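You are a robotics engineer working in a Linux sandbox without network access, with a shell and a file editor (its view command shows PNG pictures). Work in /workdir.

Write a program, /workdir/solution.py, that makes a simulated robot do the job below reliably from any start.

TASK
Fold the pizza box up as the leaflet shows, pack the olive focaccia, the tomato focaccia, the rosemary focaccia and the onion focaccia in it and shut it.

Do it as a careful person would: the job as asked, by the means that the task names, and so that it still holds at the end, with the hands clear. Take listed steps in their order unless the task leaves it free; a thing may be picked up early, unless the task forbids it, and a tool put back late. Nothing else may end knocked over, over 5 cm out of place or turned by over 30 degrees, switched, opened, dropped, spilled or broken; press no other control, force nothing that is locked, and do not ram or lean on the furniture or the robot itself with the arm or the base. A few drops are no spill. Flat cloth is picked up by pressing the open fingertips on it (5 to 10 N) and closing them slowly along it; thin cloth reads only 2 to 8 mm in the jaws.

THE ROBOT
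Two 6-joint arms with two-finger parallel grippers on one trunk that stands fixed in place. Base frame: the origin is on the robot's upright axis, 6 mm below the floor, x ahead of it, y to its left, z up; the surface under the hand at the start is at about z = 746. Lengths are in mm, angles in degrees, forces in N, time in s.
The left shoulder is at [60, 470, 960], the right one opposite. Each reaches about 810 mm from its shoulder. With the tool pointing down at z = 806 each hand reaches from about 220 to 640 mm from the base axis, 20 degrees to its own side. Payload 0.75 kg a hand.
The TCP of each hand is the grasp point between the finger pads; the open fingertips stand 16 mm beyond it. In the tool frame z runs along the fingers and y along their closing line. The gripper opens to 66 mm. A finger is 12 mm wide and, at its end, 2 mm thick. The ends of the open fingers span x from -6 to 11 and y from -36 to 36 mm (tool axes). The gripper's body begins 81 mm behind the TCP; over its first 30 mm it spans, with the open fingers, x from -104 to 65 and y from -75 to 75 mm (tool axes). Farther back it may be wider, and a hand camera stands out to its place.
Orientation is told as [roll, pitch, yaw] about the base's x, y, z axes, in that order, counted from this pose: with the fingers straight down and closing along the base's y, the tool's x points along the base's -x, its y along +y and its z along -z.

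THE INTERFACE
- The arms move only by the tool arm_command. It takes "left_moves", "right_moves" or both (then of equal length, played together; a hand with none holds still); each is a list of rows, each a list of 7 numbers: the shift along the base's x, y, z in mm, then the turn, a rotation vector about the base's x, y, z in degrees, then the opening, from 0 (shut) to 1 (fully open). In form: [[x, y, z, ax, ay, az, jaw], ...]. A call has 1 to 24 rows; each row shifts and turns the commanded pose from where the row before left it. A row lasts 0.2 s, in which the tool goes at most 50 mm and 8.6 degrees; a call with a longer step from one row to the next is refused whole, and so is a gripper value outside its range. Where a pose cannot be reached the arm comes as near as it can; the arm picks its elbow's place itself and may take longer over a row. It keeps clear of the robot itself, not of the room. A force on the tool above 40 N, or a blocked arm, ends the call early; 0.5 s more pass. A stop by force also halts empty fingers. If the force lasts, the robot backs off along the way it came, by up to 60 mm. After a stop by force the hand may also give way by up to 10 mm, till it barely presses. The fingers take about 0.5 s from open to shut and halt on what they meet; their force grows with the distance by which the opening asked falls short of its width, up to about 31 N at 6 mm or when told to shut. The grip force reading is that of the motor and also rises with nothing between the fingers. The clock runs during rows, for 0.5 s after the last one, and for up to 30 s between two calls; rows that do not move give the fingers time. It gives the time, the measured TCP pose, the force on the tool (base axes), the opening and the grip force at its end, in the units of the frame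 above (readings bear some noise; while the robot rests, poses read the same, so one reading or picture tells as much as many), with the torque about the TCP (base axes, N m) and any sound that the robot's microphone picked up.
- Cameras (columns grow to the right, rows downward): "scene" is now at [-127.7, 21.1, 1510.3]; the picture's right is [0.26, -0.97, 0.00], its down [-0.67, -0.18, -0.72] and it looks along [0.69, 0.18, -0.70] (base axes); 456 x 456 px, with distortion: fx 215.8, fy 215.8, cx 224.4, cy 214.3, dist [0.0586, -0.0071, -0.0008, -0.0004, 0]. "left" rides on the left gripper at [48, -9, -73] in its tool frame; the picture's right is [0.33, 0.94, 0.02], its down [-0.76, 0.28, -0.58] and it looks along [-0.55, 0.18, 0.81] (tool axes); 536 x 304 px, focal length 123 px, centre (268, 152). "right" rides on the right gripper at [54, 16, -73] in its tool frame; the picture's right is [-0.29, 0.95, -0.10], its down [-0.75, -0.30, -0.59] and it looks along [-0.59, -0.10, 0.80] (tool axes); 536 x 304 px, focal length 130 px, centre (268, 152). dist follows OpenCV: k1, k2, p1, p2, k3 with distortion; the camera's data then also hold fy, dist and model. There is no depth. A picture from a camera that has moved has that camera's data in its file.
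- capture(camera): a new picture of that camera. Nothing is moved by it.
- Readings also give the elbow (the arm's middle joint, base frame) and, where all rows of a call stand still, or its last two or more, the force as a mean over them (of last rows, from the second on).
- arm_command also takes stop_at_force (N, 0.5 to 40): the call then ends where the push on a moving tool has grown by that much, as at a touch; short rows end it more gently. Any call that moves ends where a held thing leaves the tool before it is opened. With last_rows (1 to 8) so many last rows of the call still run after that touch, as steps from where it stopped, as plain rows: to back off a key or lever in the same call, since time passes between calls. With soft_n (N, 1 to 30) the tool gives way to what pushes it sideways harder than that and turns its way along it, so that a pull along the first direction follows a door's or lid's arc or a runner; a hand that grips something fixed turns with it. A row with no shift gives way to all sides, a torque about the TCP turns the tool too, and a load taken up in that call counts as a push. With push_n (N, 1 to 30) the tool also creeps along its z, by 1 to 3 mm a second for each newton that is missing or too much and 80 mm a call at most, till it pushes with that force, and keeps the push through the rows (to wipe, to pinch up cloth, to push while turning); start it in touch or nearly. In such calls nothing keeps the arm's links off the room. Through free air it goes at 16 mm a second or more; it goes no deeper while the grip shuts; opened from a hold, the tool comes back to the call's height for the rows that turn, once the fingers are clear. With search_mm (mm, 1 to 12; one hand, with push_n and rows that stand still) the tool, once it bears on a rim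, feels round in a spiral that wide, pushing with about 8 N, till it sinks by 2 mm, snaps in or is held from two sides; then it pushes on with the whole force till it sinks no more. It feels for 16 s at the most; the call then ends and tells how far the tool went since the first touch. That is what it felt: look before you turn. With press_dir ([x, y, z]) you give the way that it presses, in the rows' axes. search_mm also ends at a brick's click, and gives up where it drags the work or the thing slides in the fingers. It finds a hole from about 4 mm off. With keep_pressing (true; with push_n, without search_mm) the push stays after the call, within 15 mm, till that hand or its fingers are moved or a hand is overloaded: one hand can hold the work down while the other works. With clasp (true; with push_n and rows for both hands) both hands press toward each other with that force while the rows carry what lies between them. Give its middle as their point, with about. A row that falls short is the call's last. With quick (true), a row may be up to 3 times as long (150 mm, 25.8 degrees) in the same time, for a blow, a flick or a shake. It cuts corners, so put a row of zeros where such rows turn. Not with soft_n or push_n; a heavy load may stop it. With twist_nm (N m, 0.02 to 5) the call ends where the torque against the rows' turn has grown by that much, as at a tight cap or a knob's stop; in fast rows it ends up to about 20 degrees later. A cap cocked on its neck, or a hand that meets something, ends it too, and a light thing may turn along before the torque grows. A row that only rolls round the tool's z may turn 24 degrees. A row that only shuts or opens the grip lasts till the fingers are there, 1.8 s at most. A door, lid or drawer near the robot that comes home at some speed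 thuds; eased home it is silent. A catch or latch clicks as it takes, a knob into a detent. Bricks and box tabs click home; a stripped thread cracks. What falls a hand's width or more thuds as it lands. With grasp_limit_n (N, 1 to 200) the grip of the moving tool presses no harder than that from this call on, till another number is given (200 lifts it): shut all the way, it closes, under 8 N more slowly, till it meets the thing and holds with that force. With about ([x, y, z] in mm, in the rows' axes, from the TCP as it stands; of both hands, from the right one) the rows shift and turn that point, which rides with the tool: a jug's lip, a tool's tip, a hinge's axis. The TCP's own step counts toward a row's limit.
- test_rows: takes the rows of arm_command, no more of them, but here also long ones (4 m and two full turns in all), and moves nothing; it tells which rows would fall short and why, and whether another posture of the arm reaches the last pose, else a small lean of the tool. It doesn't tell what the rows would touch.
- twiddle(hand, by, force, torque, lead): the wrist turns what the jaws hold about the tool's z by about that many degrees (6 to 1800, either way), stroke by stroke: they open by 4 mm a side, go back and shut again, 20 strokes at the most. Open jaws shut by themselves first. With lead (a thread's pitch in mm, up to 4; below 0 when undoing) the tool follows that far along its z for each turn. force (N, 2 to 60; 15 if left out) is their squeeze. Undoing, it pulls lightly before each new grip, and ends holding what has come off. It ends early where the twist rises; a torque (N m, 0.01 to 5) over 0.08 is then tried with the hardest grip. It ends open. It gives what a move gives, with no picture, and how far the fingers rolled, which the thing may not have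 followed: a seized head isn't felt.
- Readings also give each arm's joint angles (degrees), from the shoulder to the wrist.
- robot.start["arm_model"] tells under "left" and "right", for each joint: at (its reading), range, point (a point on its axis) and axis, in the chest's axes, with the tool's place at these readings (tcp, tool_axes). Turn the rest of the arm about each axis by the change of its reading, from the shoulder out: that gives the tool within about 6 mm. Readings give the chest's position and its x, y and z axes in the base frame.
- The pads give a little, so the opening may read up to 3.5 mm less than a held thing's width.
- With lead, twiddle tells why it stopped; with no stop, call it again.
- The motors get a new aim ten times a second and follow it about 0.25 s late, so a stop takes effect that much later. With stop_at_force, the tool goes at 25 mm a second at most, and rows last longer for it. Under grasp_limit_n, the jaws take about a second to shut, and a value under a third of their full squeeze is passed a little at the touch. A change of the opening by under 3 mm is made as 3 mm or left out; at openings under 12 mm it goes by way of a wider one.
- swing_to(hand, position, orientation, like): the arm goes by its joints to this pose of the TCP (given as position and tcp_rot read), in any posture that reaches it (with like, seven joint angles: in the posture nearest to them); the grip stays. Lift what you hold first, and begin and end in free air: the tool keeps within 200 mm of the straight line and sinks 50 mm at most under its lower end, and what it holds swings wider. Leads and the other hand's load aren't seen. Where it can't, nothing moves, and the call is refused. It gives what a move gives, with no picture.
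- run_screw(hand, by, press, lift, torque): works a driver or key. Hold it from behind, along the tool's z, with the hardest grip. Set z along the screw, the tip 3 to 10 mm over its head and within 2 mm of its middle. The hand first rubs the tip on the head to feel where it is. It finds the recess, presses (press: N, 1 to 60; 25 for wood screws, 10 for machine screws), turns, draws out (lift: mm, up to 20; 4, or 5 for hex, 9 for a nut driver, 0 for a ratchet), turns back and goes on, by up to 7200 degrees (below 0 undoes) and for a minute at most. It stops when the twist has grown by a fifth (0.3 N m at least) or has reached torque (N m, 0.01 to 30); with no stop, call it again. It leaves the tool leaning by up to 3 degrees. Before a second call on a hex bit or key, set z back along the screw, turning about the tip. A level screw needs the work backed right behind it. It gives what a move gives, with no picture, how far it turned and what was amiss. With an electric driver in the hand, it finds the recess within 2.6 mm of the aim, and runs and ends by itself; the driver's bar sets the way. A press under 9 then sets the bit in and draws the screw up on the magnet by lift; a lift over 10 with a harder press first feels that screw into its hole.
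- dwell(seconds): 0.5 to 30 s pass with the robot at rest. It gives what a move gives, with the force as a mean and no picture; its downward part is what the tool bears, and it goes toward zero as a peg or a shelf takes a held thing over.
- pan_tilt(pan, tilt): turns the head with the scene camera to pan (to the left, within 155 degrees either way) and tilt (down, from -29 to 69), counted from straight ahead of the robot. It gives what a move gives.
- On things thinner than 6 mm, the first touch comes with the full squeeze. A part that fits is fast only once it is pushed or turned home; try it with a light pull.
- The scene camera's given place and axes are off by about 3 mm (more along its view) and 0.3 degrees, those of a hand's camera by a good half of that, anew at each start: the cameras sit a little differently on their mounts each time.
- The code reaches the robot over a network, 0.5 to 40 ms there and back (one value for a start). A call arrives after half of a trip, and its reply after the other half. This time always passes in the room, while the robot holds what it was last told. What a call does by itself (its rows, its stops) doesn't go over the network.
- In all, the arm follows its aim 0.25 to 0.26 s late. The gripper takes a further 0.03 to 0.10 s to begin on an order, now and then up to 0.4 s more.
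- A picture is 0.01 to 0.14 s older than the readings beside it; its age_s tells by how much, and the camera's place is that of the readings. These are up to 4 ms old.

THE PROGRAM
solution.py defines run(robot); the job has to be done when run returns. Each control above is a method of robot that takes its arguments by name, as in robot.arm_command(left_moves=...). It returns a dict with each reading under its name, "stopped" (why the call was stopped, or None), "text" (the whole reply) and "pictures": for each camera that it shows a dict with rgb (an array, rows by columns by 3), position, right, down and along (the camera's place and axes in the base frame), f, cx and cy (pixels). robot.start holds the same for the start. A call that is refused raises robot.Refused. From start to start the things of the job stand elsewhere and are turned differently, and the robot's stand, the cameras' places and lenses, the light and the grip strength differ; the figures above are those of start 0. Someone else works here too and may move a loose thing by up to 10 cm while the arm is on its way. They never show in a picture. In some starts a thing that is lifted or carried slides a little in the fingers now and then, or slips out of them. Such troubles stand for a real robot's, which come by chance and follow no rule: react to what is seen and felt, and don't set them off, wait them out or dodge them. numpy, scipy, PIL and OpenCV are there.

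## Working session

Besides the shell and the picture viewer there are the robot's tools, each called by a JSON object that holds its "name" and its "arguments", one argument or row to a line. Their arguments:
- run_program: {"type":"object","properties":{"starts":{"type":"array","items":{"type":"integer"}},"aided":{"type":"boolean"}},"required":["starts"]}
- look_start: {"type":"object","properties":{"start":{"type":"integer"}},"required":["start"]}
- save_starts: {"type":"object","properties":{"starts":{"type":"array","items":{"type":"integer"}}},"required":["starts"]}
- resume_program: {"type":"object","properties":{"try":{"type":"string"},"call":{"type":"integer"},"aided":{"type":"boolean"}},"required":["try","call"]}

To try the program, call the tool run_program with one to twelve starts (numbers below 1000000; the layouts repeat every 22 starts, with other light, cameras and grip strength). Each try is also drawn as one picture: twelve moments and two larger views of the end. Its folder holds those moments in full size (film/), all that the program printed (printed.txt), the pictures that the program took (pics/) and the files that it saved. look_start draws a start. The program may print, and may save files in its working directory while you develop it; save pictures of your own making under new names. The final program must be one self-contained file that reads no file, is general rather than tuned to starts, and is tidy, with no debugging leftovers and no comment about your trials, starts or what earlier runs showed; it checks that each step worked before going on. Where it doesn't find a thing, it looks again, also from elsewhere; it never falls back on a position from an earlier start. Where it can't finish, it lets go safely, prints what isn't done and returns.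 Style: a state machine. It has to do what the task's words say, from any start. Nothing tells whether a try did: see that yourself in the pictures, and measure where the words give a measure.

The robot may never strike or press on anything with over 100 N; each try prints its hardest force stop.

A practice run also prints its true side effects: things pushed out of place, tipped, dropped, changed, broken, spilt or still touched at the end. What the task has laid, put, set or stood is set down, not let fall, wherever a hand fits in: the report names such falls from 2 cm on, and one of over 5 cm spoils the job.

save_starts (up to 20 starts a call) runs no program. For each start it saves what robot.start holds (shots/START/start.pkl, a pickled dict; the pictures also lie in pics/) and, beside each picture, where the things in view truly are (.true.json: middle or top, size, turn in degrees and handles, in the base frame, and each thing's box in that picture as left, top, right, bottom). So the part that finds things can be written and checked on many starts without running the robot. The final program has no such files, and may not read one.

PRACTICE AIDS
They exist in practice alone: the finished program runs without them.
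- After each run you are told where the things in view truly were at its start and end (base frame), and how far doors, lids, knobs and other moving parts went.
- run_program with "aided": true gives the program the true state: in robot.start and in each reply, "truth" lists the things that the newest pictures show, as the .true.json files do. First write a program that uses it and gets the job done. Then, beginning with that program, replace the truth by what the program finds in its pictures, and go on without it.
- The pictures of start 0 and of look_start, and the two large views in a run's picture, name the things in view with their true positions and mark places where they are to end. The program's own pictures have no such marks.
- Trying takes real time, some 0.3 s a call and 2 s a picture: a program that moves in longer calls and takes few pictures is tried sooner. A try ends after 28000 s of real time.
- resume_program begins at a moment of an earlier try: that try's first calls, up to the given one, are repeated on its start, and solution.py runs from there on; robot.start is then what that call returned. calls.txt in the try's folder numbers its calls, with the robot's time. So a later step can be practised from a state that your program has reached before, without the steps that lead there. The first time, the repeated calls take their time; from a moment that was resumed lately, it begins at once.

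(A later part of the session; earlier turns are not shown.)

View /workdir/pics/ends_a.png

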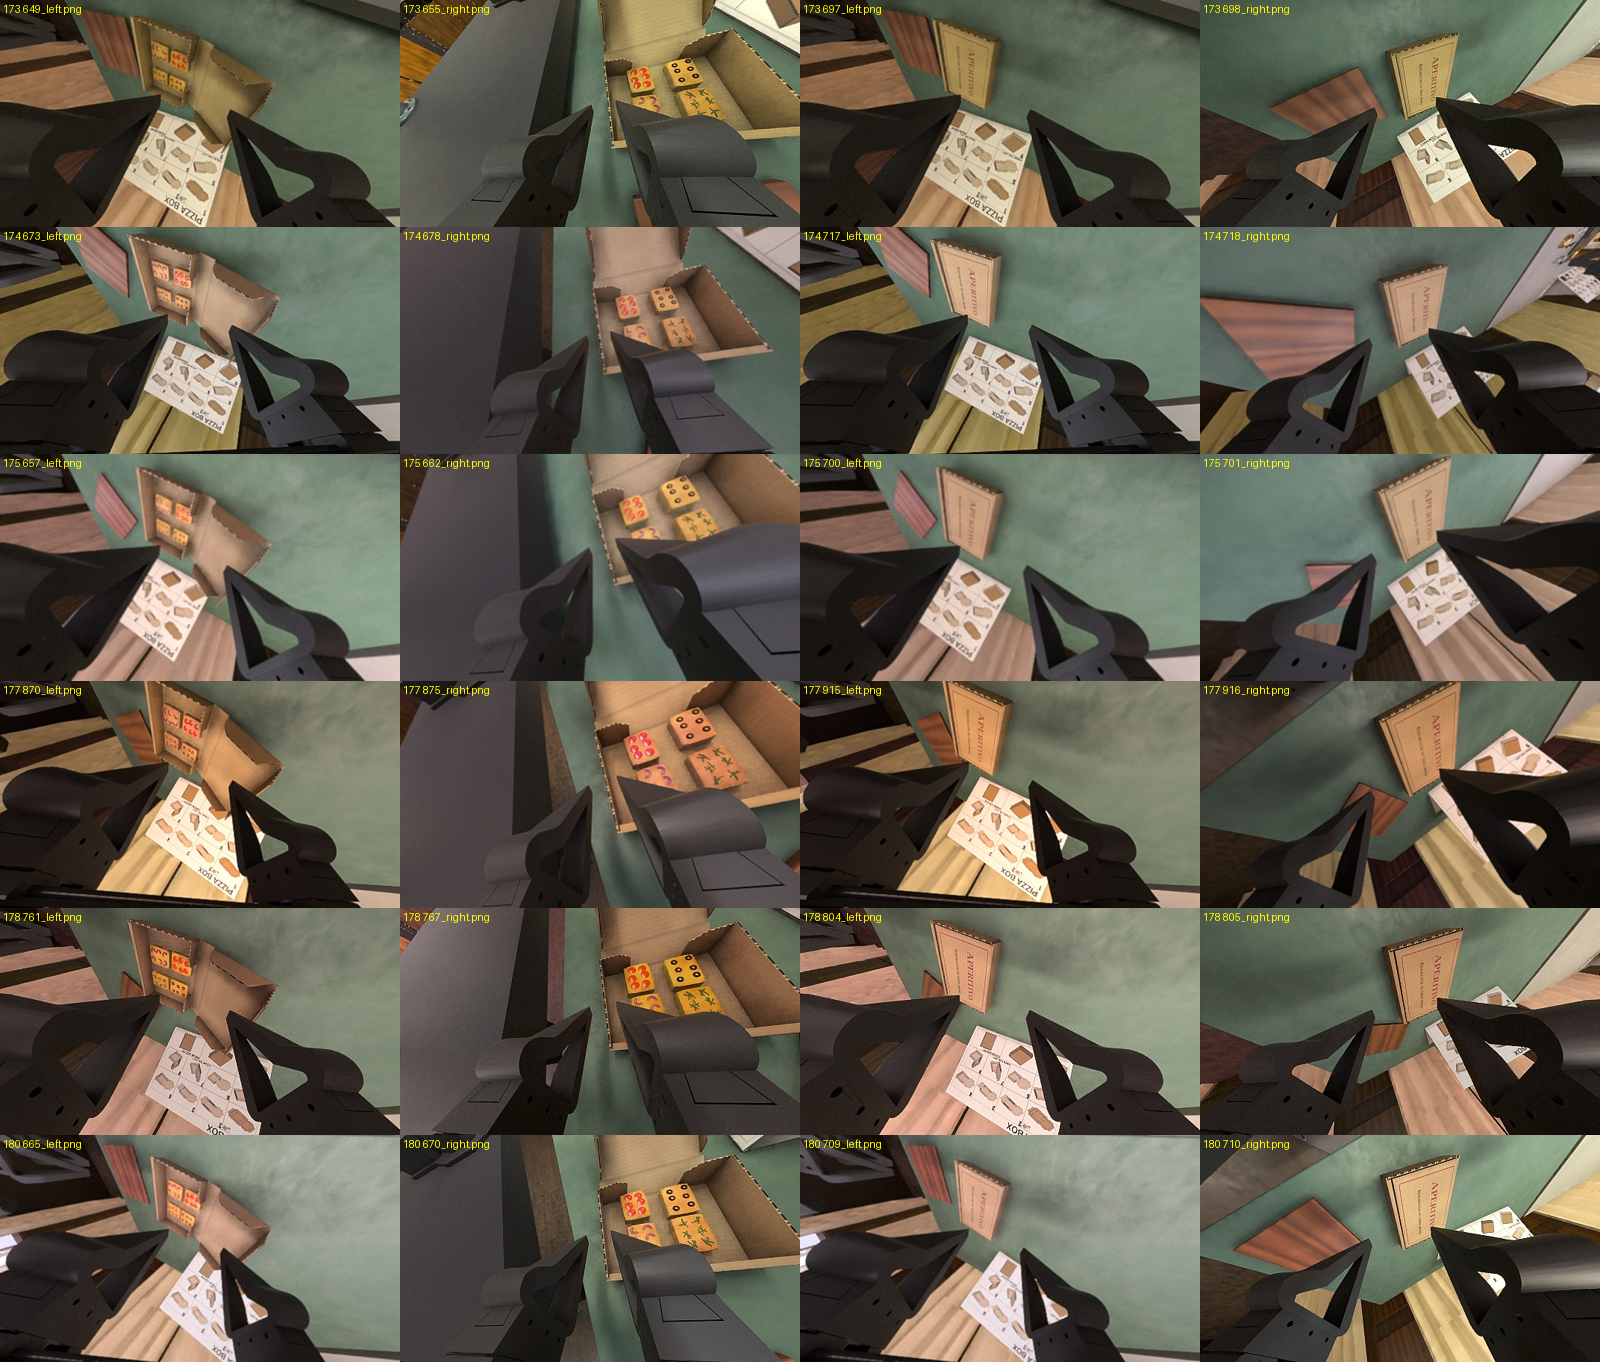

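View /workdir/pics/ends_b.png

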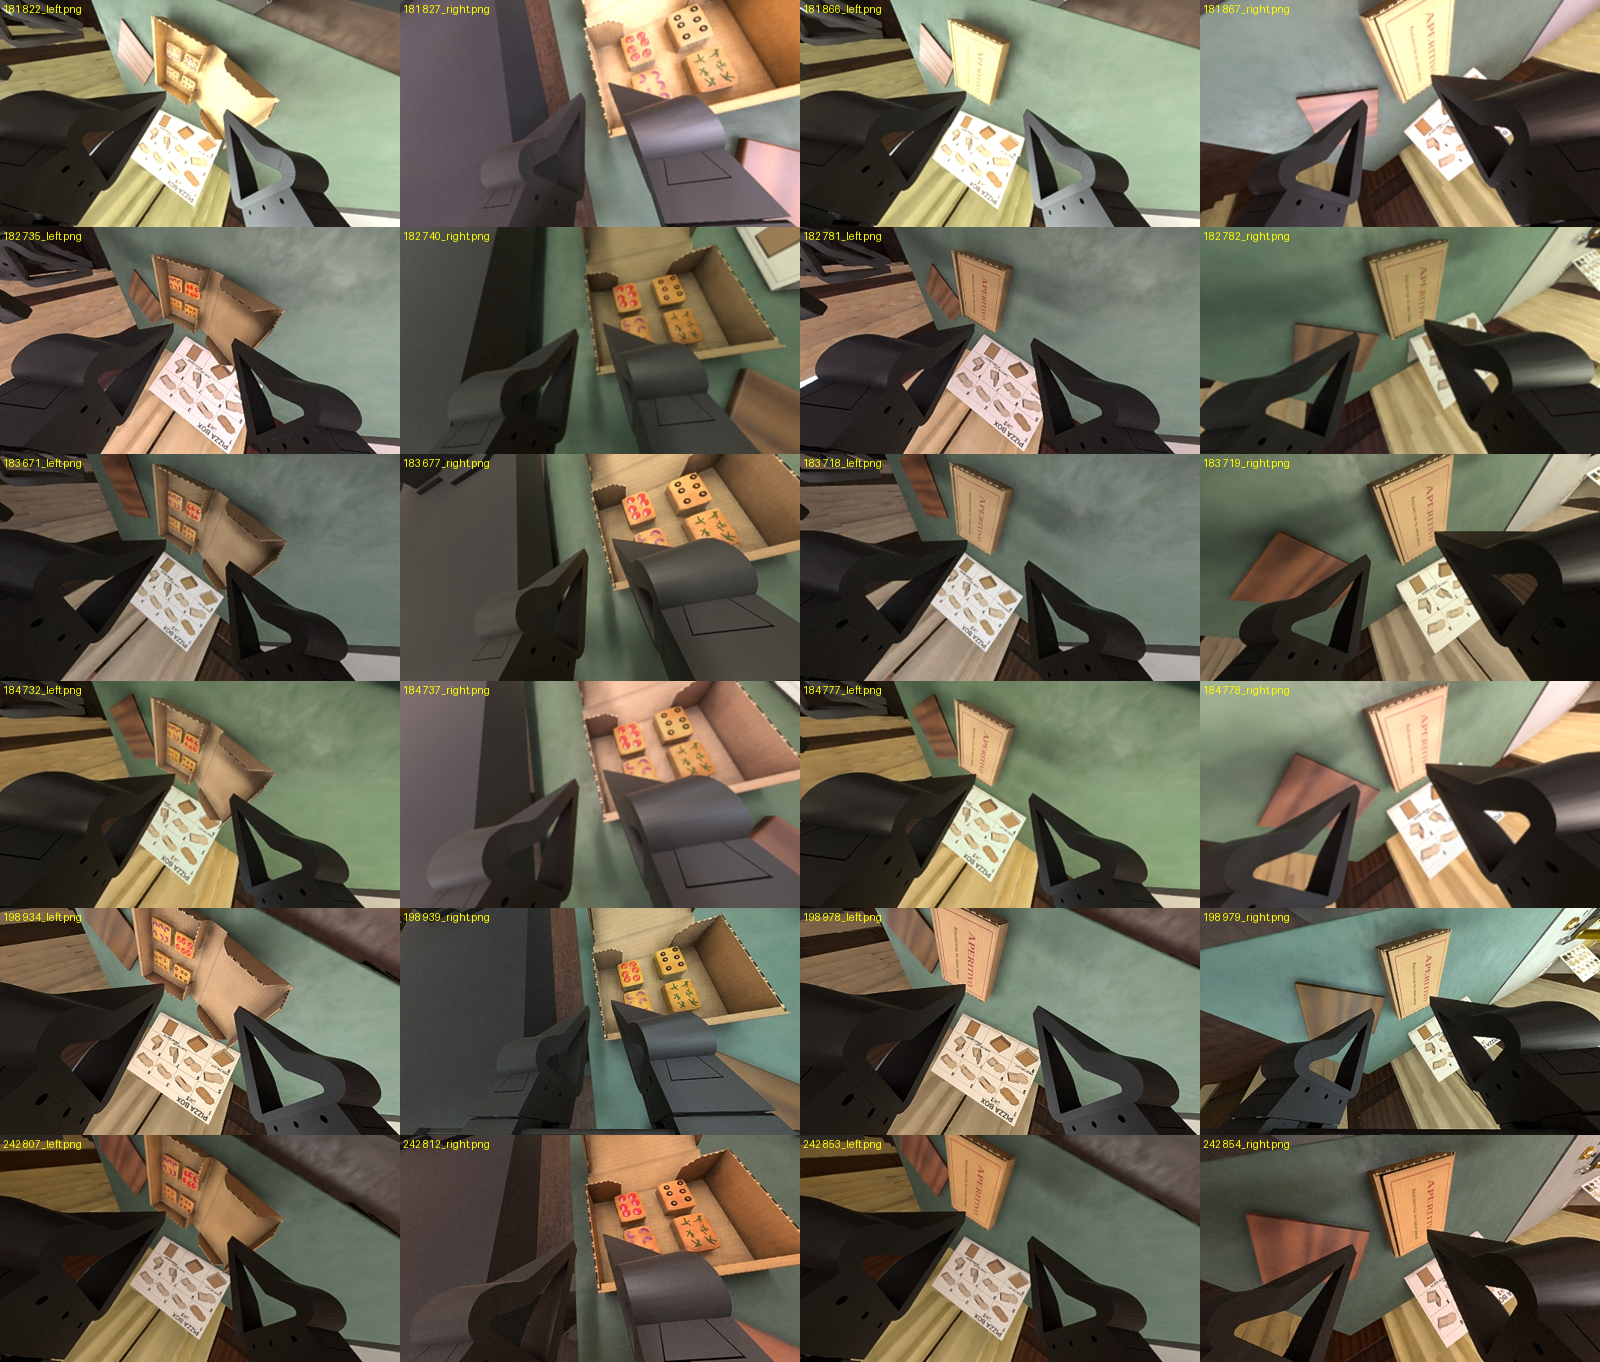

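{"name": "run_program", "arguments": {
  "starts": [185,186,187,188,189,190,191,192,193,194,201,264]
}}

```text
start 185: the program ran to its end; ended at 1320 s after 655 calls; force stops 0; side effects: none; picture: runs/146_start185/film.png
truly, at the start (base frame, mm): pizza box middle [368.0, 198.0, 735.0], turned 10.0 degrees; olive focaccia middle [498.0, -159.0, 755.0], turned -115.0 degrees; pizza box inside top [368.0, 200.0, 736.0], turned 10.0 degrees; tomato focaccia middle [626.0, -181.0, 755.0], turned -114.0 degrees; rosemary focaccia middle [579.0, -102.0, 755.0], turned -40.0 degrees; onion focaccia middle [555.0, -226.0, 755.0], turned 64.0 degrees; pizza box front wall middle [387.0, 94.0, 735.0], turned to -0.0 degrees (shut 90.0, open 0.0); pizza box wall top middle [392.0, 67.0, 735.0], turned to -0.0 degrees (shut 90.0, open 0.0); pizza box left front ear middle [264.0, 70.0, 735.0], turned to -0.0 degrees (shut 90.0, open 0.0); pizza box inner wall middle [397.0, 41.0, 735.0], turned to -0.0 degrees (shut 90.0, open 0.0); pizza box left side middle [245.0, 176.0, 735.0], turned to 0.0 degrees (shut 90.0, open 0.0); pizza box right front ear middle [511.0, 115.0, 735.0], turned to -0.0 degrees (shut 90.0, open 0.0); pizza box back wall middle [350.0, 302.0, 735.0], turned to -0.0 degrees (shut 90.0, open 0.0); pizza box right side middle [492.0, 220.0, 735.0], turned to 0.0 degrees (shut 90.0, open 0.0); pizza box left back ear middle [226.0, 279.0, 735.0], turned to 0.0 degrees (shut 90.0, open 0.0); pizza box right back ear middle [473.0, 324.0, 735.0], turned to 0.0 degrees (shut 90.0, open 0.0)
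truly, at the end (base frame, mm): pizza box wall top middle [390.0, -76.0, 783.0], turned to 89.6 degrees (shut 90.0, open 0.0); pizza box front wall middle [390.0, -80.0, 759.0], turned to 89.4 degrees (shut 90.0, open 0.0); pizza box inner wall middle [390.0, -73.0, 759.0], turned to 89.6 degrees (shut 90.0, open 0.0); pizza box lid flap middle [390.0, -68.0, 758.0], turned to 85.4 degrees (shut 90.0, open 0.0); pizza box lid middle [390.0, 9.0, 780.0], turned to 94.3 degrees (shut 90.0, open 0.0); pizza box left lid wing middle [296.0, 7.0, 762.0], turned to 100.1 degrees (shut 90.0, open 0.0); pizza box left side middle [289.0, 2.0, 759.0], turned to 91.5 degrees (shut 90.0, open 0.0); pizza box back wall middle [390.0, 85.0, 759.0], turned to 87.5 degrees (shut 90.0, open 0.0); pizza box right side middle [492.0, 2.0, 759.0], turned to 89.6 degrees (shut 90.0, open 0.0); serving board middle [567.0, -171.0, 740.0], turned 42.0 degrees
truly, parts that move: pizza box front wall turns from 90 (shut) to 0 (open) degrees: -0 at the start, -0 to 90.7 on the way, 89.4 at the end; pizza box wall top turns from 90 (shut) to 0 (open) degrees: -0 at the start, -0 to 117.8 on the way, 89.6 at the end; pizza box left front ear turns from 90 (shut) to 0 (open) degrees: -0 at the start, -24.5 to 151.8 on the way, 89.6 at the end; pizza box inner wall turns from 90 (shut) to 0 (open) degrees: -0 at the start, -0 to 108.1 on the way, 89.6 at the end; pizza box left side turns from 90 (shut) to 0 (open) degrees: 0 at the start, 0 to 146.9 on the way, 91.5 at the end; pizza box right front ear turns from 90 (shut) to 0 (open) degrees: -0 at the start, -9.4 to 147.5 on the way, 89.6 at the end; pizza box back wall turns from 90 (shut) to 0 (open) degrees: -0 at the start, -1.6 to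 90.6 on the way, 87.5 at the end; pizza box right side turns from 90 (shut) to 0 (open) degrees: 0 at the start, 0 to 140.6 on the way, 89.6 at the end
The box is folded, holds the four focaccias and is shut.

start 186: the program ran to its end; ended at 1391 s after 693 calls; force stops 0; side effects: none; picture: runs/146_start186/film.png
truly, at the start (base frame, mm): pizza box middle [379.0, 25.0, 741.0], turned 7.0 degrees; olive focaccia middle [634.0, -271.0, 763.0], turned -174.0 degrees; pizza box inside top [379.0, 27.0, 742.0], turned 7.0 degrees; tomato focaccia middle [567.0, -156.0, 763.0], turned 77.0 degrees; rosemary focaccia middle [542.0, -240.0, 763.0], turned -26.0 degrees; onion focaccia middle [657.0, -198.0, 763.0], turned -34.0 degrees; pizza box back wall middle [367.0, 130.0, 741.0], turned to -0.0 degrees (shut 90.0, open 0.0); pizza box left side middle [254.0, 10.0, 741.0], turned to 0.0 degrees (shut 90.0, open 0.0); pizza box left back ear middle [242.0, 115.0, 741.0], turned to 0.0 degrees (shut 90.0, open 0.0); pizza box front wall middle [391.0, -80.0, 741.0], turned to -0.0 degrees (shut 90.0, open 0.0); pizza box right side middle [504.0, 40.0, 741.0], turned to 0.0 degrees (shut 90.0, open 0.0); pizza box wall top middle [394.0, -107.0, 741.0], turned to -0.0 degrees (shut 90.0, open 0.0); pizza box right back ear middle [492.0, 144.0, 741.0], turned to 0.0 degrees (shut 90.0, open 0.0); pizza box left front ear middle [267.0, -96.0, 741.0], turned to -0.0 degrees (shut 90.0, open 0.0); pizza box lid middle [355.0, 230.0, 741.0], turned to 0.0 degrees (shut 90.0, open 0.0); pizza box inner wall middle [398.0, -134.0, 741.0], turned to -0.0 degrees (shut 90.0, open 0.0)
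truly, at the end (base frame, mm): pizza box middle [388.0, 4.0, 741.0], turned -4.0 degrees; pizza box wall top middle [383.0, -74.0, 789.0], turned to 90.2 degrees (shut 90.0, open 0.0); pizza box front wall middle [383.0, -77.0, 765.0], turned to 89.4 degrees (shut 90.0, open 0.0); pizza box inner wall middle [383.0, -70.0, 765.0], turned to 88.9 degrees (shut 90.0, open 0.0); pizza box lid flap middle [383.0, -66.0, 766.0], turned to 86.0 degrees (shut 90.0, open 0.0); pizza box left lid wing middle [295.0, 15.0, 769.0], turned to 99.7 degrees (shut 90.0, open 0.0); pizza box lid middle [389.0, 11.0, 787.0], turned to 93.7 degrees (shut 90.0, open 0.0); pizza box left side middle [287.0, 11.0, 765.0], turned to 89.6 degrees (shut 90.0, open 0.0); pizza box back wall middle [394.0, 87.0, 765.0], turned to 87.5 degrees (shut 90.0, open 0.0); pizza box right side middle [490.0, -2.0, 765.0], turned to 89.6 degrees (shut 90.0, open 0.0); serving board middle [605.0, -211.0, 746.0], turned 84.0 degrees; leaflet middle [727.0, 154.0, 872.0], turned -86.0 degrees
truly, parts that move: pizza box back wall turns from 90 (shut) to 0 (open) degrees: -0 at the start, -1.4 to 90.7 on the way, 87.5 at the end; pizza box left side turns from 90 (shut) to 0 (open) degrees: 0 at the start, 0 to 145.7 on the way, 89.6 at the end; pizza box left back ear turns from 90 (shut) to 0 (open) degrees: 0 at the start, -21.5 to 163.7 on the way, 89.9 at the end; pizza box front wall turns from 90 (shut) to 0 (open) degrees: -0 at the start, -0 to 91.1 on the way, 89.4 at the end; pizza box right side turns from 90 (shut) to 0 (open) degrees: 0 at the start, 0 to 139.4 on the way, 89.6 at the end; pizza box wall top turns from 90 (shut) to 0 (open) degrees: -0 at the start, -0 to 120.6 on the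 way, 90.2 at the end; pizza box right back ear turns from 90 (shut) to 0 (open) degrees: 0 at the start, -7.2 to 162.9 on the way, 90.1 at the end; pizza box left front ear turns from 90 (shut) to 0 (open) degrees: -0 at the start, -21.2 to 154.8 on the way, 89.6 at the end
Starting over with packing the focaccias because stopped in row 1 (right hand): the held thing left the tool; the commanded pose is now the measured one.
The box is folded, holds the four focaccias and is shut.

start 187: the program ran to its end; ended at 1435 s after 701 calls; force stops 0; side effects: none; picture: runs/146_start187/film.png
truly, at the start (base frame, mm): pizza box middle [361.0, 65.0, 736.0], turned -27.0 degrees; olive focaccia middle [307.0, -293.0, 757.0], turned -59.0 degrees; pizza box inside top [362.0, 67.0, 738.0], turned -27.0 degrees; tomato focaccia middle [380.0, -208.0, 757.0], turned 85.0 degrees; rosemary focaccia middle [394.0, -362.0, 757.0], turned -89.0 degrees; onion focaccia middle [435.0, -299.0, 757.0], turned 178.0 degrees; pizza box front wall middle [314.0, -29.0, 736.0], turned to -0.0 degrees (shut 90.0, open 0.0); pizza box wall top middle [302.0, -54.0, 736.0], turned to -0.0 degrees (shut 90.0, open 0.0); pizza box inner wall middle [290.0, -78.0, 736.0], turned to 0.0 degrees (shut 90.0, open 0.0); pizza box left front ear middle [201.0, 25.0, 736.0], turned to -0.0 degrees (shut 90.0, open 0.0); pizza box right front ear middle [426.0, -87.0, 736.0], turned to -0.0 degrees (shut 90.0, open 0.0); pizza box left side middle [249.0, 121.0, 736.0], turned to 0.0 degrees (shut 90.0, open 0.0); pizza box right side middle [474.0, 9.0, 736.0], turned to 0.0 degrees (shut 90.0, open 0.0); pizza box back wall middle [408.0, 160.0, 736.0], turned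 to -0.0 degrees (shut 90.0, open 0.0); serving board middle [382.0, -288.0, 741.0], turned -140.0 degrees; pizza box left back ear middle [296.0, 215.0, 736.0], turned to 0.0 degrees (shut 90.0, open 0.0)
truly, at the end (base frame, mm): pizza box wall top middle [394.0, -77.0, 784.0], turned to 87.3 degrees (shut 90.0, open 0.0); pizza box front wall middle [394.0, -80.0, 760.0], turned to 89.4 degrees (shut 90.0, open 0.0); pizza box lid flap middle [394.0, -68.0, 762.0], turned to 86.8 degrees (shut 90.0, open 0.0); pizza box inner wall middle [394.0, -73.0, 761.0], turned to 91.9 degrees (shut 90.0, open 0.0); pizza box left lid wing middle [300.0, 6.0, 765.0], turned to 100.7 degrees (shut 90.0, open 0.0); pizza box lid middle [394.0, 9.0, 783.0], turned to 93.0 degrees (shut 90.0, open 0.0); pizza box left side middle [293.0, 2.0, 760.0], turned to 91.4 degrees (shut 90.0, open 0.0); pizza box back wall middle [394.0, 84.0, 760.0], turned to 87.8 degrees (shut 90.0, open 0.0); serving board middle [382.0, -288.0, 741.0], turned -140.0 degrees; pizza box right side middle [495.0, 2.0, 760.0], turned to 89.7 degrees (shut 90.0, open 0.0); leaflet middle [679.0, -4.0, 867.0], turned -99.0 degrees
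truly, parts that move: pizza box front wall turns from 90 (shut) to 0 (open) degrees: -0 at the start, -0 to 90.5 on the way, 89.4 at the end; pizza box wall top turns from 90 (shut) to 0 (open) degrees: -0 at the start, -0 to 110.9 on the way, 87.3 at the end; pizza box inner wall turns from 90 (shut) to 0 (open) degrees: 0 at the start, 0 to 109.4 on the way, 91.9 at the end; pizza box left front ear turns from 90 (shut) to 0 (open) degrees: -0 at the start, -26.7 to 152.9 on the way, 89.6 at the end; pizza box right front ear turns from 90 (shut) to 0 (open) degrees: -0 at the start, -15 to 146.4 on the way, 89.6 at the end; pizza box left side turns from 90 (shut) to 0 (open) degrees: 0 at the start, 0 to 147.7 on the way, 91.4 at the end; pizza box right side turns from 90 (shut) to 0 (open) degrees: 0 at the start, 0 to 143.3 on the way, 89.7 at the end; pizza box back wall turns from 90 (shut) to 0 (open) degrees: -0 at the start, -1.5 to 90.7 on the way, 87.8 at the end
Starting over with folding in the far wing because the far wing did not fold flat.
The box is folded, holds the four focaccias and is shut.

start 188: the program ran to its end; ended at 1351 s after 659 calls; force stops 0; side effects: none; picture: runs/146_start188/film.png
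truly, at the start (base frame, mm): pizza box middle [434.0, 71.0, 747.0], turned -3.0 degrees; olive focaccia middle [382.0, -209.0, 769.0], turned -10.0 degrees; pizza box inside top [434.0, 73.0, 748.0], turned -3.0 degrees; tomato focaccia middle [407.0, -306.0, 769.0], turned -25.0 degrees; rosemary focaccia middle [499.0, -318.0, 769.0], turned 9.0 degrees; onion focaccia middle [491.0, -202.0, 769.0], turned 149.0 degrees; serving board middle [439.0, -271.0, 752.0], turned -179.0 degrees; pizza box left side middle [309.0, 79.0, 747.0], turned to 0.0 degrees (shut 90.0, open 0.0); pizza box left front ear middle [302.0, -29.0, 747.0], turned to -0.0 degrees (shut 90.0, open 0.0); pizza box front wall middle [428.0, -34.0, 747.0], turned to -0.0 degrees (shut 90.0, open 0.0); pizza box left back ear middle [315.0, 184.0, 747.0], turned to 0.0 degrees (shut 90.0, open 0.0); pizza box wall top middle [426.0, -62.0, 747.0], turned to -0.0 degrees (shut 90.0, open 0.0); pizza box back wall middle [441.0, 177.0, 747.0], turned to -0.0 degrees (shut 90.0, open 0.0); pizza box inner wall middle [425.0, -89.0, 747.0], turned to -0.0 degrees (shut 90.0, open 0.0); pizza box right side middle [560.0, 64.0, 747.0], turned to 0.0 degrees (shut 90.0, open 0.0); pizza box right front ear middle [553.0, -44.0, 747.0], turned to -0.0 degrees (shut 90.0, open 0.0)
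truly, at the end (base frame, mm): pizza box inside top [391.0, 2.0, 748.0], turned 0.0 degrees; pizza box wall top middle [391.0, -78.0, 795.0], turned to 90.4 degrees (shut 90.0, open 0.0); pizza box front wall middle [391.0, -81.0, 771.0], turned to 89.4 degrees (shut 90.0, open 0.0); pizza box inner wall middle [391.0, -74.0, 771.0], turned to 88.8 degrees (shut 90.0, open 0.0); pizza box lid flap middle [391.0, -70.0, 768.0], turned to 84.8 degrees (shut 90.0, open 0.0); pizza box left side middle [290.0, 1.0, 771.0], turned to 91.1 degrees (shut 90.0, open 0.0); pizza box left lid wing middle [297.0, 6.0, 773.0], turned to 99.6 degrees (shut 90.0, open 0.0); pizza box lid middle [391.0, 7.0, 791.0], turned to 94.9 degrees (shut 90.0, open 0.0); pizza box back wall middle [392.0, 83.0, 771.0], turned to 87.6 degrees (shut 90.0, open 0.0); serving board middle [439.0, -271.0, 752.0], turned -179.0 degrees; pizza box right side middle [493.0, 0.0, 771.0], turned to 89.6 degrees (shut 90.0, open 0.0); leaflet middle [695.0, 122.0, 878.0], turned -87.0 degrees
truly, parts that move: pizza box left side turns from 90 (shut) to 0 (open) degrees: 0 at the start, 0 to 149.1 on the way, 91.1 at the end; pizza box left front ear turns from 90 (shut) to 0 (open) degrees: -0 at the start, -30.1 to 150.7 on the way, 89.6 at the end; pizza box front wall turns from 90 (shut) to 0 (open) degrees: -0 at the start, -0 to 90.5 on the way, 89.4 at the end; pizza box left back ear turns from 90 (shut) to 0 (open) degrees: 0 at the start, -30.6 to 167.8 on the way, 89.5 at the end; pizza box wall top turns from 90 (shut) to 0 (open) degrees: -0 at the start, -0 to 120.4 on the way, 90.4 at the end; pizza box back wall turns from 90 (shut) to 0 (open) degrees: -0 at the start, -1.5 to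 90.7 on the way, 87.6 at the end; pizza box inner wall turns from 90 (shut) to 0 (open) degrees: -0 at the start, -0 to 108.8 on the way, 88.8 at the end; pizza box right side turns from 90 (shut) to 0 (open) degrees: 0 at the start, 0 to 142.6 on the way, 89.6 at the end
The box is folded, holds the four focaccias and is shut.

start 189: the program ran to its end; ended at 1504 s after 716 calls; force stops 0; side effects: none; picture: runs/146_start189/film.png
truly, at the start (base frame, mm): pizza box middle [382.0, 184.0, 746.0], turned 5.0 degrees; olive focaccia middle [551.0, -109.0, 768.0], turned 175.0 degrees; pizza box inside top [381.0, 185.0, 748.0], turned 5.0 degrees; tomato focaccia middle [562.0, -199.0, 768.0], turned 174.0 degrees; rosemary focaccia middle [473.0, -211.0, 768.0], turned -137.0 degrees; onion focaccia middle [444.0, -122.0, 768.0], turned 15.0 degrees; serving board middle [523.0, -156.0, 751.0], turned -76.0 degrees; pizza box inner wall middle [395.0, 24.0, 746.0], turned to 0.0 degrees (shut 90.0, open 0.0); pizza box wall top middle [393.0, 51.0, 746.0], turned to -0.0 degrees (shut 90.0, open 0.0); pizza box front wall middle [391.0, 78.0, 746.0], turned to -0.0 degrees (shut 90.0, open 0.0); pizza box left front ear middle [266.0, 66.0, 746.0], turned to -0.0 degrees (shut 90.0, open 0.0); pizza box left side middle [256.0, 173.0, 746.0], turned to 0.0 degrees (shut 90.0, open 0.0); pizza box right front ear middle [516.0, 87.0, 746.0], turned to -0.0 degrees (shut 90.0, open 0.0); pizza box back wall middle [373.0, 289.0, 746.0], turned to -0.0 degrees (shut 90.0, open 0.0); pizza box right side middle [507.0, 195.0, 746.0], turned to 0.0 degrees (shut 90.0, open 0.0); pizza box left back ear middle [248.0, 278.0, 746.0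], turned to 0.0 degrees (shut 90.0, open 0.0)
truly, at the end (base frame, mm): pizza box wall top middle [378.0, -49.0, 794.0], turned to 94.9 degrees (shut 90.0, open 0.0); pizza box front wall middle [377.0, -52.0, 770.0], turned to 89.4 degrees (shut 90.0, open 0.0); pizza box inner wall middle [378.0, -45.0, 770.0], turned to 84.3 degrees (shut 90.0, open 0.0); pizza box lid flap middle [378.0, -40.0, 768.0], turned to 84.8 degrees (shut 90.0, open 0.0); pizza box left side middle [280.0, 35.0, 770.0], turned to 90.4 degrees (shut 90.0, open 0.0); pizza box lid middle [382.0, 37.0, 791.0], turned to 94.9 degrees (shut 90.0, open 0.0); pizza box left lid wing middle [288.0, 39.0, 773.0], turned to 100.0 degrees (shut 90.0, open 0.0); pizza box back wall middle [385.0, 112.0, 770.0], turned to 87.6 degrees (shut 90.0, open 0.0); pizza box right side middle [482.0, 25.0, 770.0], turned to 91.5 degrees (shut 90.0, open 0.0); serving board middle [522.0, -154.0, 751.0], turned -76.0 degrees; leaflet middle [665.0, 210.0, 877.0], turned -89.0 degrees
truly, parts that move: pizza box inner wall turns from 90 (shut) to 0 (open) degrees: 0 at the start, 0 to 107.7 on the way, 84.3 at the end; pizza box wall top turns from 90 (shut) to 0 (open) degrees: -0 at the start, -0 to 121 on the way, 94.9 at the end; pizza box front wall turns from 90 (shut) to 0 (open) degrees: -0 at the start, -0 to 90.7 on the way, 89.4 at the end; pizza box left front ear turns from 90 (shut) to 0 (open) degrees: -0 at the start, -23.7 to 154.2 on the way, 89.6 at the end; pizza box left side turns from 90 (shut) to 0 (open) degrees: 0 at the start, 0 to 146.6 on the way, 90.4 at the end; pizza box right front ear turns from 90 (shut) to 0 (open) degrees: -0 at the start, -14.8 to 147.8 on the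 way, 89.6 at the end; pizza box back wall turns from 90 (shut) to 0 (open) degrees: -0 at the start, -1.5 to 90.7 on the way, 87.6 at the end; pizza box right side turns from 90 (shut) to 0 (open) degrees: 0 at the start, 0 to 143.2 on the way, 91.5 at the end
The box is folded, holds the four focaccias and is shut.

start 190: the program ran to its end; ended at 1517 s after 740 calls; force stops 0; side effects: none; picture: runs/146_start190/film.png
truly, at the start (base frame, mm): pizza box middle [330.0, -22.0, 751.0], turned 11.0 degrees; olive focaccia middle [466.0, -370.0, 771.0], turned -18.0 degrees; pizza box inside top [330.0, -20.0, 752.0], turned 11.0 degrees; tomato focaccia middle [376.0, -285.0, 771.0], turned -170.0 degrees; rosemary focaccia middle [370.0, -360.0, 771.0], turned -118.0 degrees; onion focaccia middle [492.0, -252.0, 771.0], turned 158.0 degrees; pizza box left side middle [207.0, -46.0, 751.0], turned to 0.0 degrees (shut 90.0, open 0.0); pizza box front wall middle [350.0, -126.0, 751.0], turned to -0.0 degrees (shut 90.0, open 0.0); pizza box left front ear middle [228.0, -151.0, 751.0], turned to -0.0 degrees (shut 90.0, open 0.0); pizza box back wall middle [310.0, 82.0, 751.0], turned to -0.0 degrees (shut 90.0, open 0.0); pizza box wall top middle [356.0, -152.0, 751.0], turned to -0.0 degrees (shut 90.0, open 0.0); pizza box left back ear middle [187.0, 57.0, 751.0], turned to 0.0 degrees (shut 90.0, open 0.0); pizza box inner wall middle [361.0, -179.0, 751.0], turned to -0.0 degrees (shut 90.0, open 0.0); pizza box right side middle [454.0, 2.0, 751.0], turned to 0.0 degrees (shut 90.0, open 0.0); pizza box right front ear middle [474.0, -103.0, 751.0], turned to -0.0 degrees (shut 90.0, open 0.0); pizza box right back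 ear middle [433.0, 106.0, 751.0], turned to 0.0 degrees (shut 90.0, open 0.0)
truly, at the end (base frame, mm): pizza box wall top middle [390.0, -75.0, 799.0], turned to 88.7 degrees (shut 90.0, open 0.0); pizza box front wall middle [390.0, -78.0, 775.0], turned to 89.4 degrees (shut 90.0, open 0.0); pizza box inner wall middle [390.0, -71.0, 776.0], turned to 90.4 degrees (shut 90.0, open 0.0); pizza box lid flap middle [390.0, -67.0, 776.0], turned to 85.8 degrees (shut 90.0, open 0.0); pizza box lid middle [392.0, 11.0, 797.0], turned to 93.9 degrees (shut 90.0, open 0.0); pizza box left lid wing middle [298.0, 10.0, 779.0], turned to 100.8 degrees (shut 90.0, open 0.0); pizza box left side middle [290.0, 5.0, 775.0], turned to 91.0 degrees (shut 90.0, open 0.0); pizza box back wall middle [393.0, 86.0, 775.0], turned to 87.5 degrees (shut 90.0, open 0.0); pizza box right side middle [493.0, 2.0, 775.0], turned to 89.6 degrees (shut 90.0, open 0.0); serving board middle [431.0, -315.0, 755.0], turned -85.0 degrees; leaflet middle [681.0, 133.0, 882.0], turned -92.0 degrees
truly, parts that move: pizza box left side turns from 90 (shut) to 0 (open) degrees: 0 at the start, 0 to 148.4 on the way, 91 at the end; pizza box front wall turns from 90 (shut) to 0 (open) degrees: -0 at the start, -0 to 91.7 on the way, 89.4 at the end; pizza box left front ear turns from 90 (shut) to 0 (open) degrees: -0 at the start, -27.9 to 151 on the way, 89.6 at the end; pizza box back wall turns from 90 (shut) to 0 (open) degrees: -0 at the start, -1.5 to 90.7 on the way, 87.5 at the end; pizza box wall top turns from 90 (shut) to 0 (open) degrees: -0 at the start, -0 to 117.5 on the way, 88.7 at the end; pizza box left back ear turns from 90 (shut) to 0 (open) degrees: 0 at the start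, -28.2 to 168 on the way, 89.5 at the end; pizza box inner wall turns from 90 (shut) to 0 (open) degrees: -0 at the start, -0 to 108.2 on the way, 90.4 at the end; pizza box right side turns from 90 (shut) to 0 (open) degrees: 0 at the start, 0 to 144.2 on the way, 89.6 at the end
Starting over with folding in the far wing because the far wing did not fold flat.
The box is folded, holds the four focaccias and is shut.

start 191: the program ran to its end; ended at 1562 s after 752 calls; force stops 0; side effects: none; picture: runs/146_start191/film.png
truly, at the start (base frame, mm): pizza box middle [296.0, 197.0, 745.0], turned -7.0 degrees; olive focaccia middle [396.0, -267.0, 766.0], turned 127.0 degrees; pizza box inside top [296.0, 198.0, 746.0], turned -7.0 degrees; tomato focaccia middle [295.0, -203.0, 766.0], turned -88.0 degrees; rosemary focaccia middle [412.0, -183.0, 766.0], turned 86.0 degrees; onion focaccia middle [305.0, -288.0, 766.0], turned -2.0 degrees; pizza box front wall middle [283.0, 91.0, 745.0], turned to -0.0 degrees (shut 90.0, open 0.0); pizza box wall top middle [280.0, 64.0, 745.0], turned to -0.0 degrees (shut 90.0, open 0.0); pizza box right front ear middle [407.0, 75.0, 745.0], turned to -0.0 degrees (shut 90.0, open 0.0); pizza box inner wall middle [276.0, 38.0, 745.0], turned to -0.0 degrees (shut 90.0, open 0.0); pizza box right side middle [420.0, 181.0, 745.0], turned to 0.0 degrees (shut 90.0, open 0.0); pizza box left side middle [171.0, 212.0, 745.0], turned to 0.0 degrees (shut 90.0, open 0.0); pizza box back wall middle [308.0, 302.0, 745.0], turned to -0.0 degrees (shut 90.0, open 0.0); pizza box right back ear middle [433.0, 286.0, 745.0], turned to 0.0 degrees (shut 90.0, open 0.0); serving board middle [349.0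, -233.0, 749.0], turned 92.0 degrees; leaflet middle [638.0, 224.0, 876.0], turned -101.0 degrees
truly, at the end (base frame, mm): pizza box wall top middle [387.0, 20.0, 793.0], turned to 90.4 degrees (shut 90.0, open 0.0); pizza box front wall middle [387.0, 16.0, 769.0], turned to 89.4 degrees (shut 90.0, open 0.0); pizza box inner wall middle [387.0, 23.0, 769.0], turned to 88.7 degrees (shut 90.0, open 0.0); pizza box lid flap middle [387.0, 28.0, 766.0], turned to 84.8 degrees (shut 90.0, open 0.0); pizza box lid middle [386.0, 105.0, 789.0], turned to 94.9 degrees (shut 90.0, open 0.0); pizza box left side middle [285.0, 97.0, 769.0], turned to 91.5 degrees (shut 90.0, open 0.0); pizza box left lid wing middle [292.0, 102.0, 771.0], turned to 99.2 degrees (shut 90.0, open 0.0); pizza box back wall middle [386.0, 181.0, 769.0], turned to 87.6 degrees (shut 90.0, open 0.0); pizza box right side middle [487.0, 99.0, 769.0], turned to 91.5 degrees (shut 90.0, open 0.0); serving board middle [349.0, -233.0, 749.0], turned 92.0 degrees; leaflet middle [642.0, 223.0, 876.0], turned -100.0 degrees
truly, parts that move: pizza box front wall turns from 90 (shut) to 0 (open) degrees: -0 at the start, -0.1 to 90.6 on the way, 89.4 at the end; pizza box wall top turns from 90 (shut) to 0 (open) degrees: -0 at the start, -0 to 116.9 on the way, 90.4 at the end; pizza box right front ear turns from 90 (shut) to 0 (open) degrees: -0 at the start, -9.1 to 151.5 on the way, 89.6 at the end; pizza box inner wall turns from 90 (shut) to 0 (open) degrees: -0 at the start, -0 to 109.8 on the way, 88.7 at the end; pizza box right side turns from 90 (shut) to 0 (open) degrees: 0 at the start, 0 to 140.5 on the way, 91.5 at the end; pizza box left side turns from 90 (shut) to 0 (open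) degrees: 0 at the start, 0 to 149.5 on the way, 91.5 at the end; pizza box back wall turns from 90 (shut) to 0 (open) degrees: -0 at the start, -1.6 to 90.7 on the way, 87.6 at the end; pizza box right back ear turns from 90 (shut) to 0 (open) degrees: 0 at the start, -9.4 to 164.8 on the way, 89.5 at the end
The box is folded, holds the four focaccias and is shut.

start 192: the program ran to its end; ended at 1584 s after 772 calls; force stops 0; side effects: none; picture: runs/146_start192/film.png
truly, at the start (base frame, mm): pizza box middle [402.0, 67.0, 750.0], turned 5.0 degrees; olive focaccia middle [311.0, -193.0, 771.0], turned 98.0 degrees; pizza box inside top [402.0, 69.0, 752.0], turned 5.0 degrees; tomato focaccia middle [286.0, -312.0, 771.0], turned 86.0 degrees; rosemary focaccia middle [375.0, -297.0, 771.0], turned -17.0 degrees; onion focaccia middle [391.0, -230.0, 771.0], turned 49.0 degrees; pizza box left side middle [277.0, 57.0, 750.0], turned to 0.0 degrees (shut 90.0, open 0.0); pizza box front wall middle [411.0, -38.0, 750.0], turned to -0.0 degrees (shut 90.0, open 0.0); pizza box left front ear middle [286.0, -50.0, 750.0], turned to -0.0 degrees (shut 90.0, open 0.0); pizza box wall top middle [413.0, -65.0, 750.0], turned to -0.0 degrees (shut 90.0, open 0.0); pizza box inner wall middle [416.0, -92.0, 750.0], turned to -0.0 degrees (shut 90.0, open 0.0); pizza box back wall middle [393.0, 173.0, 750.0], turned to -0.0 degrees (shut 90.0, open 0.0); pizza box left back ear middle [268.0, 161.0, 750.0], turned to 0.0 degrees (shut 90.0, open 0.0); pizza box right side middle [527.0, 78.0, 750.0], turned to 0.0 degrees (shut 90.0, open 0.0); pizza box right front ear middle [536.0, -29.0, 750.0], turned to -0.0 degrees (shut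 90.0, open 0.0); pizza box right back ear middle [518.0, 183.0, 750.0], turned to 0.0 degrees (shut 90.0, open 0.0)
truly, at the end (base frame, mm): pizza box wall top middle [383.0, 13.0, 798.0], turned to 94.8 degrees (shut 90.0, open 0.0); pizza box front wall middle [383.0, 9.0, 774.0], turned to 89.4 degrees (shut 90.0, open 0.0); pizza box lid flap middle [383.0, 21.0, 775.0], turned to 86.0 degrees (shut 90.0, open 0.0); pizza box inner wall middle [383.0, 16.0, 774.0], turned to 84.3 degrees (shut 90.0, open 0.0); pizza box lid middle [384.0, 98.0, 797.0], turned to 93.6 degrees (shut 90.0, open 0.0); pizza box left lid wing middle [290.0, 96.0, 778.0], turned to 100.4 degrees (shut 90.0, open 0.0); pizza box left side middle [283.0, 92.0, 774.0], turned to 91.5 degrees (shut 90.0, open 0.0); pizza box back wall middle [384.0, 174.0, 774.0], turned to 87.5 degrees (shut 90.0, open 0.0); pizza box right side middle [484.0, 90.0, 774.0], turned to 91.5 degrees (shut 90.0, open 0.0); serving board middle [341.0, -256.0, 755.0], turned -9.0 degrees; leaflet middle [703.0, 84.0, 881.0], turned -76.0 degrees
truly, parts that move: pizza box left side turns from 90 (shut) to 0 (open) degrees: 0 at the start, 0 to 149.3 on the way, 91.5 at the end; pizza box front wall turns from 90 (shut) to 0 (open) degrees: -0 at the start, -0 to 90.5 on the way, 89.4 at the end; pizza box left front ear turns from 90 (shut) to 0 (open) degrees: -0 at the start, -30.8 to 152.7 on the way, 89.6 at the end; pizza box wall top turns from 90 (shut) to 0 (open) degrees: -0 at the start, -0 to 120.7 on the way, 94.8 at the end; pizza box inner wall turns from 90 (shut) to 0 (open) degrees: -0 at the start, -0 to 108.2 on the way, 84.3 at the end; pizza box back wall turns from 90 (shut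) to 0 (open) degrees: -0 at the start, -1.6 to 90.7 on the way, 87.5 at the end; pizza box left back ear turns from 90 (shut) to 0 (open) degrees: 0 at the start, -31.3 to 168 on the way, 89.5 at the end; pizza box right side turns from 90 (shut) to 0 (open) degrees: 0 at the start, 0 to 142.6 on the way, 91.5 at the end
Starting over with folding in the far wing because the far wing did not fold flat.
The box is folded, holds the four focaccias and is shut.

start 193: the program ran to its end; ended at 1353 s after 662 calls; force stops 0; side effects: none; picture: runs/146_start193/film.png
truly, at the start (base frame, mm): pizza box middle [295.0, 101.0, 733.0], turned -6.0 degrees; olive focaccia middle [474.0, -308.0, 753.0], turned -104.0 degrees; pizza box inside top [295.0, 102.0, 734.0], turned -6.0 degrees; tomato focaccia middle [395.0, -283.0, 753.0], turned 128.0 degrees; rosemary focaccia middle [436.0, -403.0, 753.0], turned 91.0 degrees; onion focaccia middle [363.0, -382.0, 753.0], turned -150.0 degrees; pizza box right front ear middle [409.0, -18.0, 733.0], turned to -0.0 degrees (shut 90.0, open 0.0); pizza box front wall middle [285.0, -5.0, 733.0], turned to -0.0 degrees (shut 90.0, open 0.0); pizza box wall top middle [282.0, -32.0, 733.0], turned to -0.0 degrees (shut 90.0, open 0.0); pizza box right side middle [420.0, 89.0, 733.0], turned to 0.0 degrees (shut 90.0, open 0.0); pizza box inner wall middle [279.0, -59.0, 733.0], turned to -0.0 degrees (shut 90.0, open 0.0); serving board middle [416.0, -340.0, 737.0], turned -12.0 degrees; pizza box right back ear middle [430.0, 193.0, 733.0], turned to 0.0 degrees (shut 90.0, open 0.0); pizza box back wall middle [305.0, 206.0, 733.0], turned to -0.0 degrees (shut 90.0, open 0.0); pizza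 box right lid wing middle [430.0, 298.0, 733.0], turned to 0.0 degrees (shut 90.0, open 0.0); pizza box lid middle [315.0, 306.0, 733.0], turned to 0.0 degrees (shut 90.0, open 0.0)
truly, at the end (base frame, mm): pizza box middle [402.0, -8.0, 733.0], turned -3.0 degrees; pizza box inside top [402.0, -6.0, 734.0], turned -3.0 degrees; pizza box wall top middle [398.0, -87.0, 781.0], turned to 88.5 degrees (shut 90.0, open 0.0); pizza box front wall middle [398.0, -90.0, 757.0], turned to 89.4 degrees (shut 90.0, open 0.0); pizza box inner wall middle [398.0, -83.0, 757.0], turned to 90.6 degrees (shut 90.0, open 0.0); pizza box lid flap middle [398.0, -78.0, 756.0], turned to 85.5 degrees (shut 90.0, open 0.0); pizza box left lid wing middle [309.0, 1.0, 760.0], turned to 100.2 degrees (shut 90.0, open 0.0); pizza box left side middle [301.0, -3.0, 757.0], turned to 89.6 degrees (shut 90.0, open 0.0); pizza box lid middle [403.0, -1.0, 778.0], turned to 94.2 degrees (shut 90.0, open 0.0); pizza box back wall middle [407.0, 74.0, 757.0], turned to 87.6 degrees (shut 90.0, open 0.0); pizza box right side middle [504.0, -14.0, 757.0], turned to 89.6 degrees (shut 90.0, open 0.0); serving board middle [416.0, -340.0, 737.0], turned -12.0 degrees; leaflet middle [724.0, 181.0, 864.0], turned -101.0 degrees
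truly, parts that move: pizza box right front ear turns from 90 (shut) to 0 (open) degrees: -0 at the start, -13.7 to 150.1 on the way, 89.6 at the end; pizza box front wall turns from 90 (shut) to 0 (open) degrees: -0 at the start, -0 to 91.5 on the way, 89.4 at the end; pizza box wall top turns from 90 (shut) to 0 (open) degrees: -0 at the start, -0 to 117.8 on the way, 88.5 at the end; pizza box right side turns from 90 (shut) to 0 (open) degrees: 0 at the start, 0 to 142.7 on the way, 89.6 at the end; pizza box inner wall turns from 90 (shut) to 0 (open) degrees: -0 at the start, -0 to 109.4 on the way, 90.6 at the end; pizza box right back ear turns from 90 (shut) to 0 (open) degrees: 0 at the start, -14 to 161.5 on the way, 90.5 at the end; pizza box back wall turns from 90 (shut) to 0 (open) degrees: -0 at the start, -1.5 to 90.6 on the way, 87.6 at the end; pizza box right lid wing turns from 90 (shut) to 0 (open) degrees: 0 at the start, -0.3 to 172 on the way, 97.6 at the end
The box is folded, holds the four focaccias and is shut.

start 194: the program ran to its end; ended at 1500 s after 732 calls; force stops 0; side effects: none; picture: runs/146_start194/film.png
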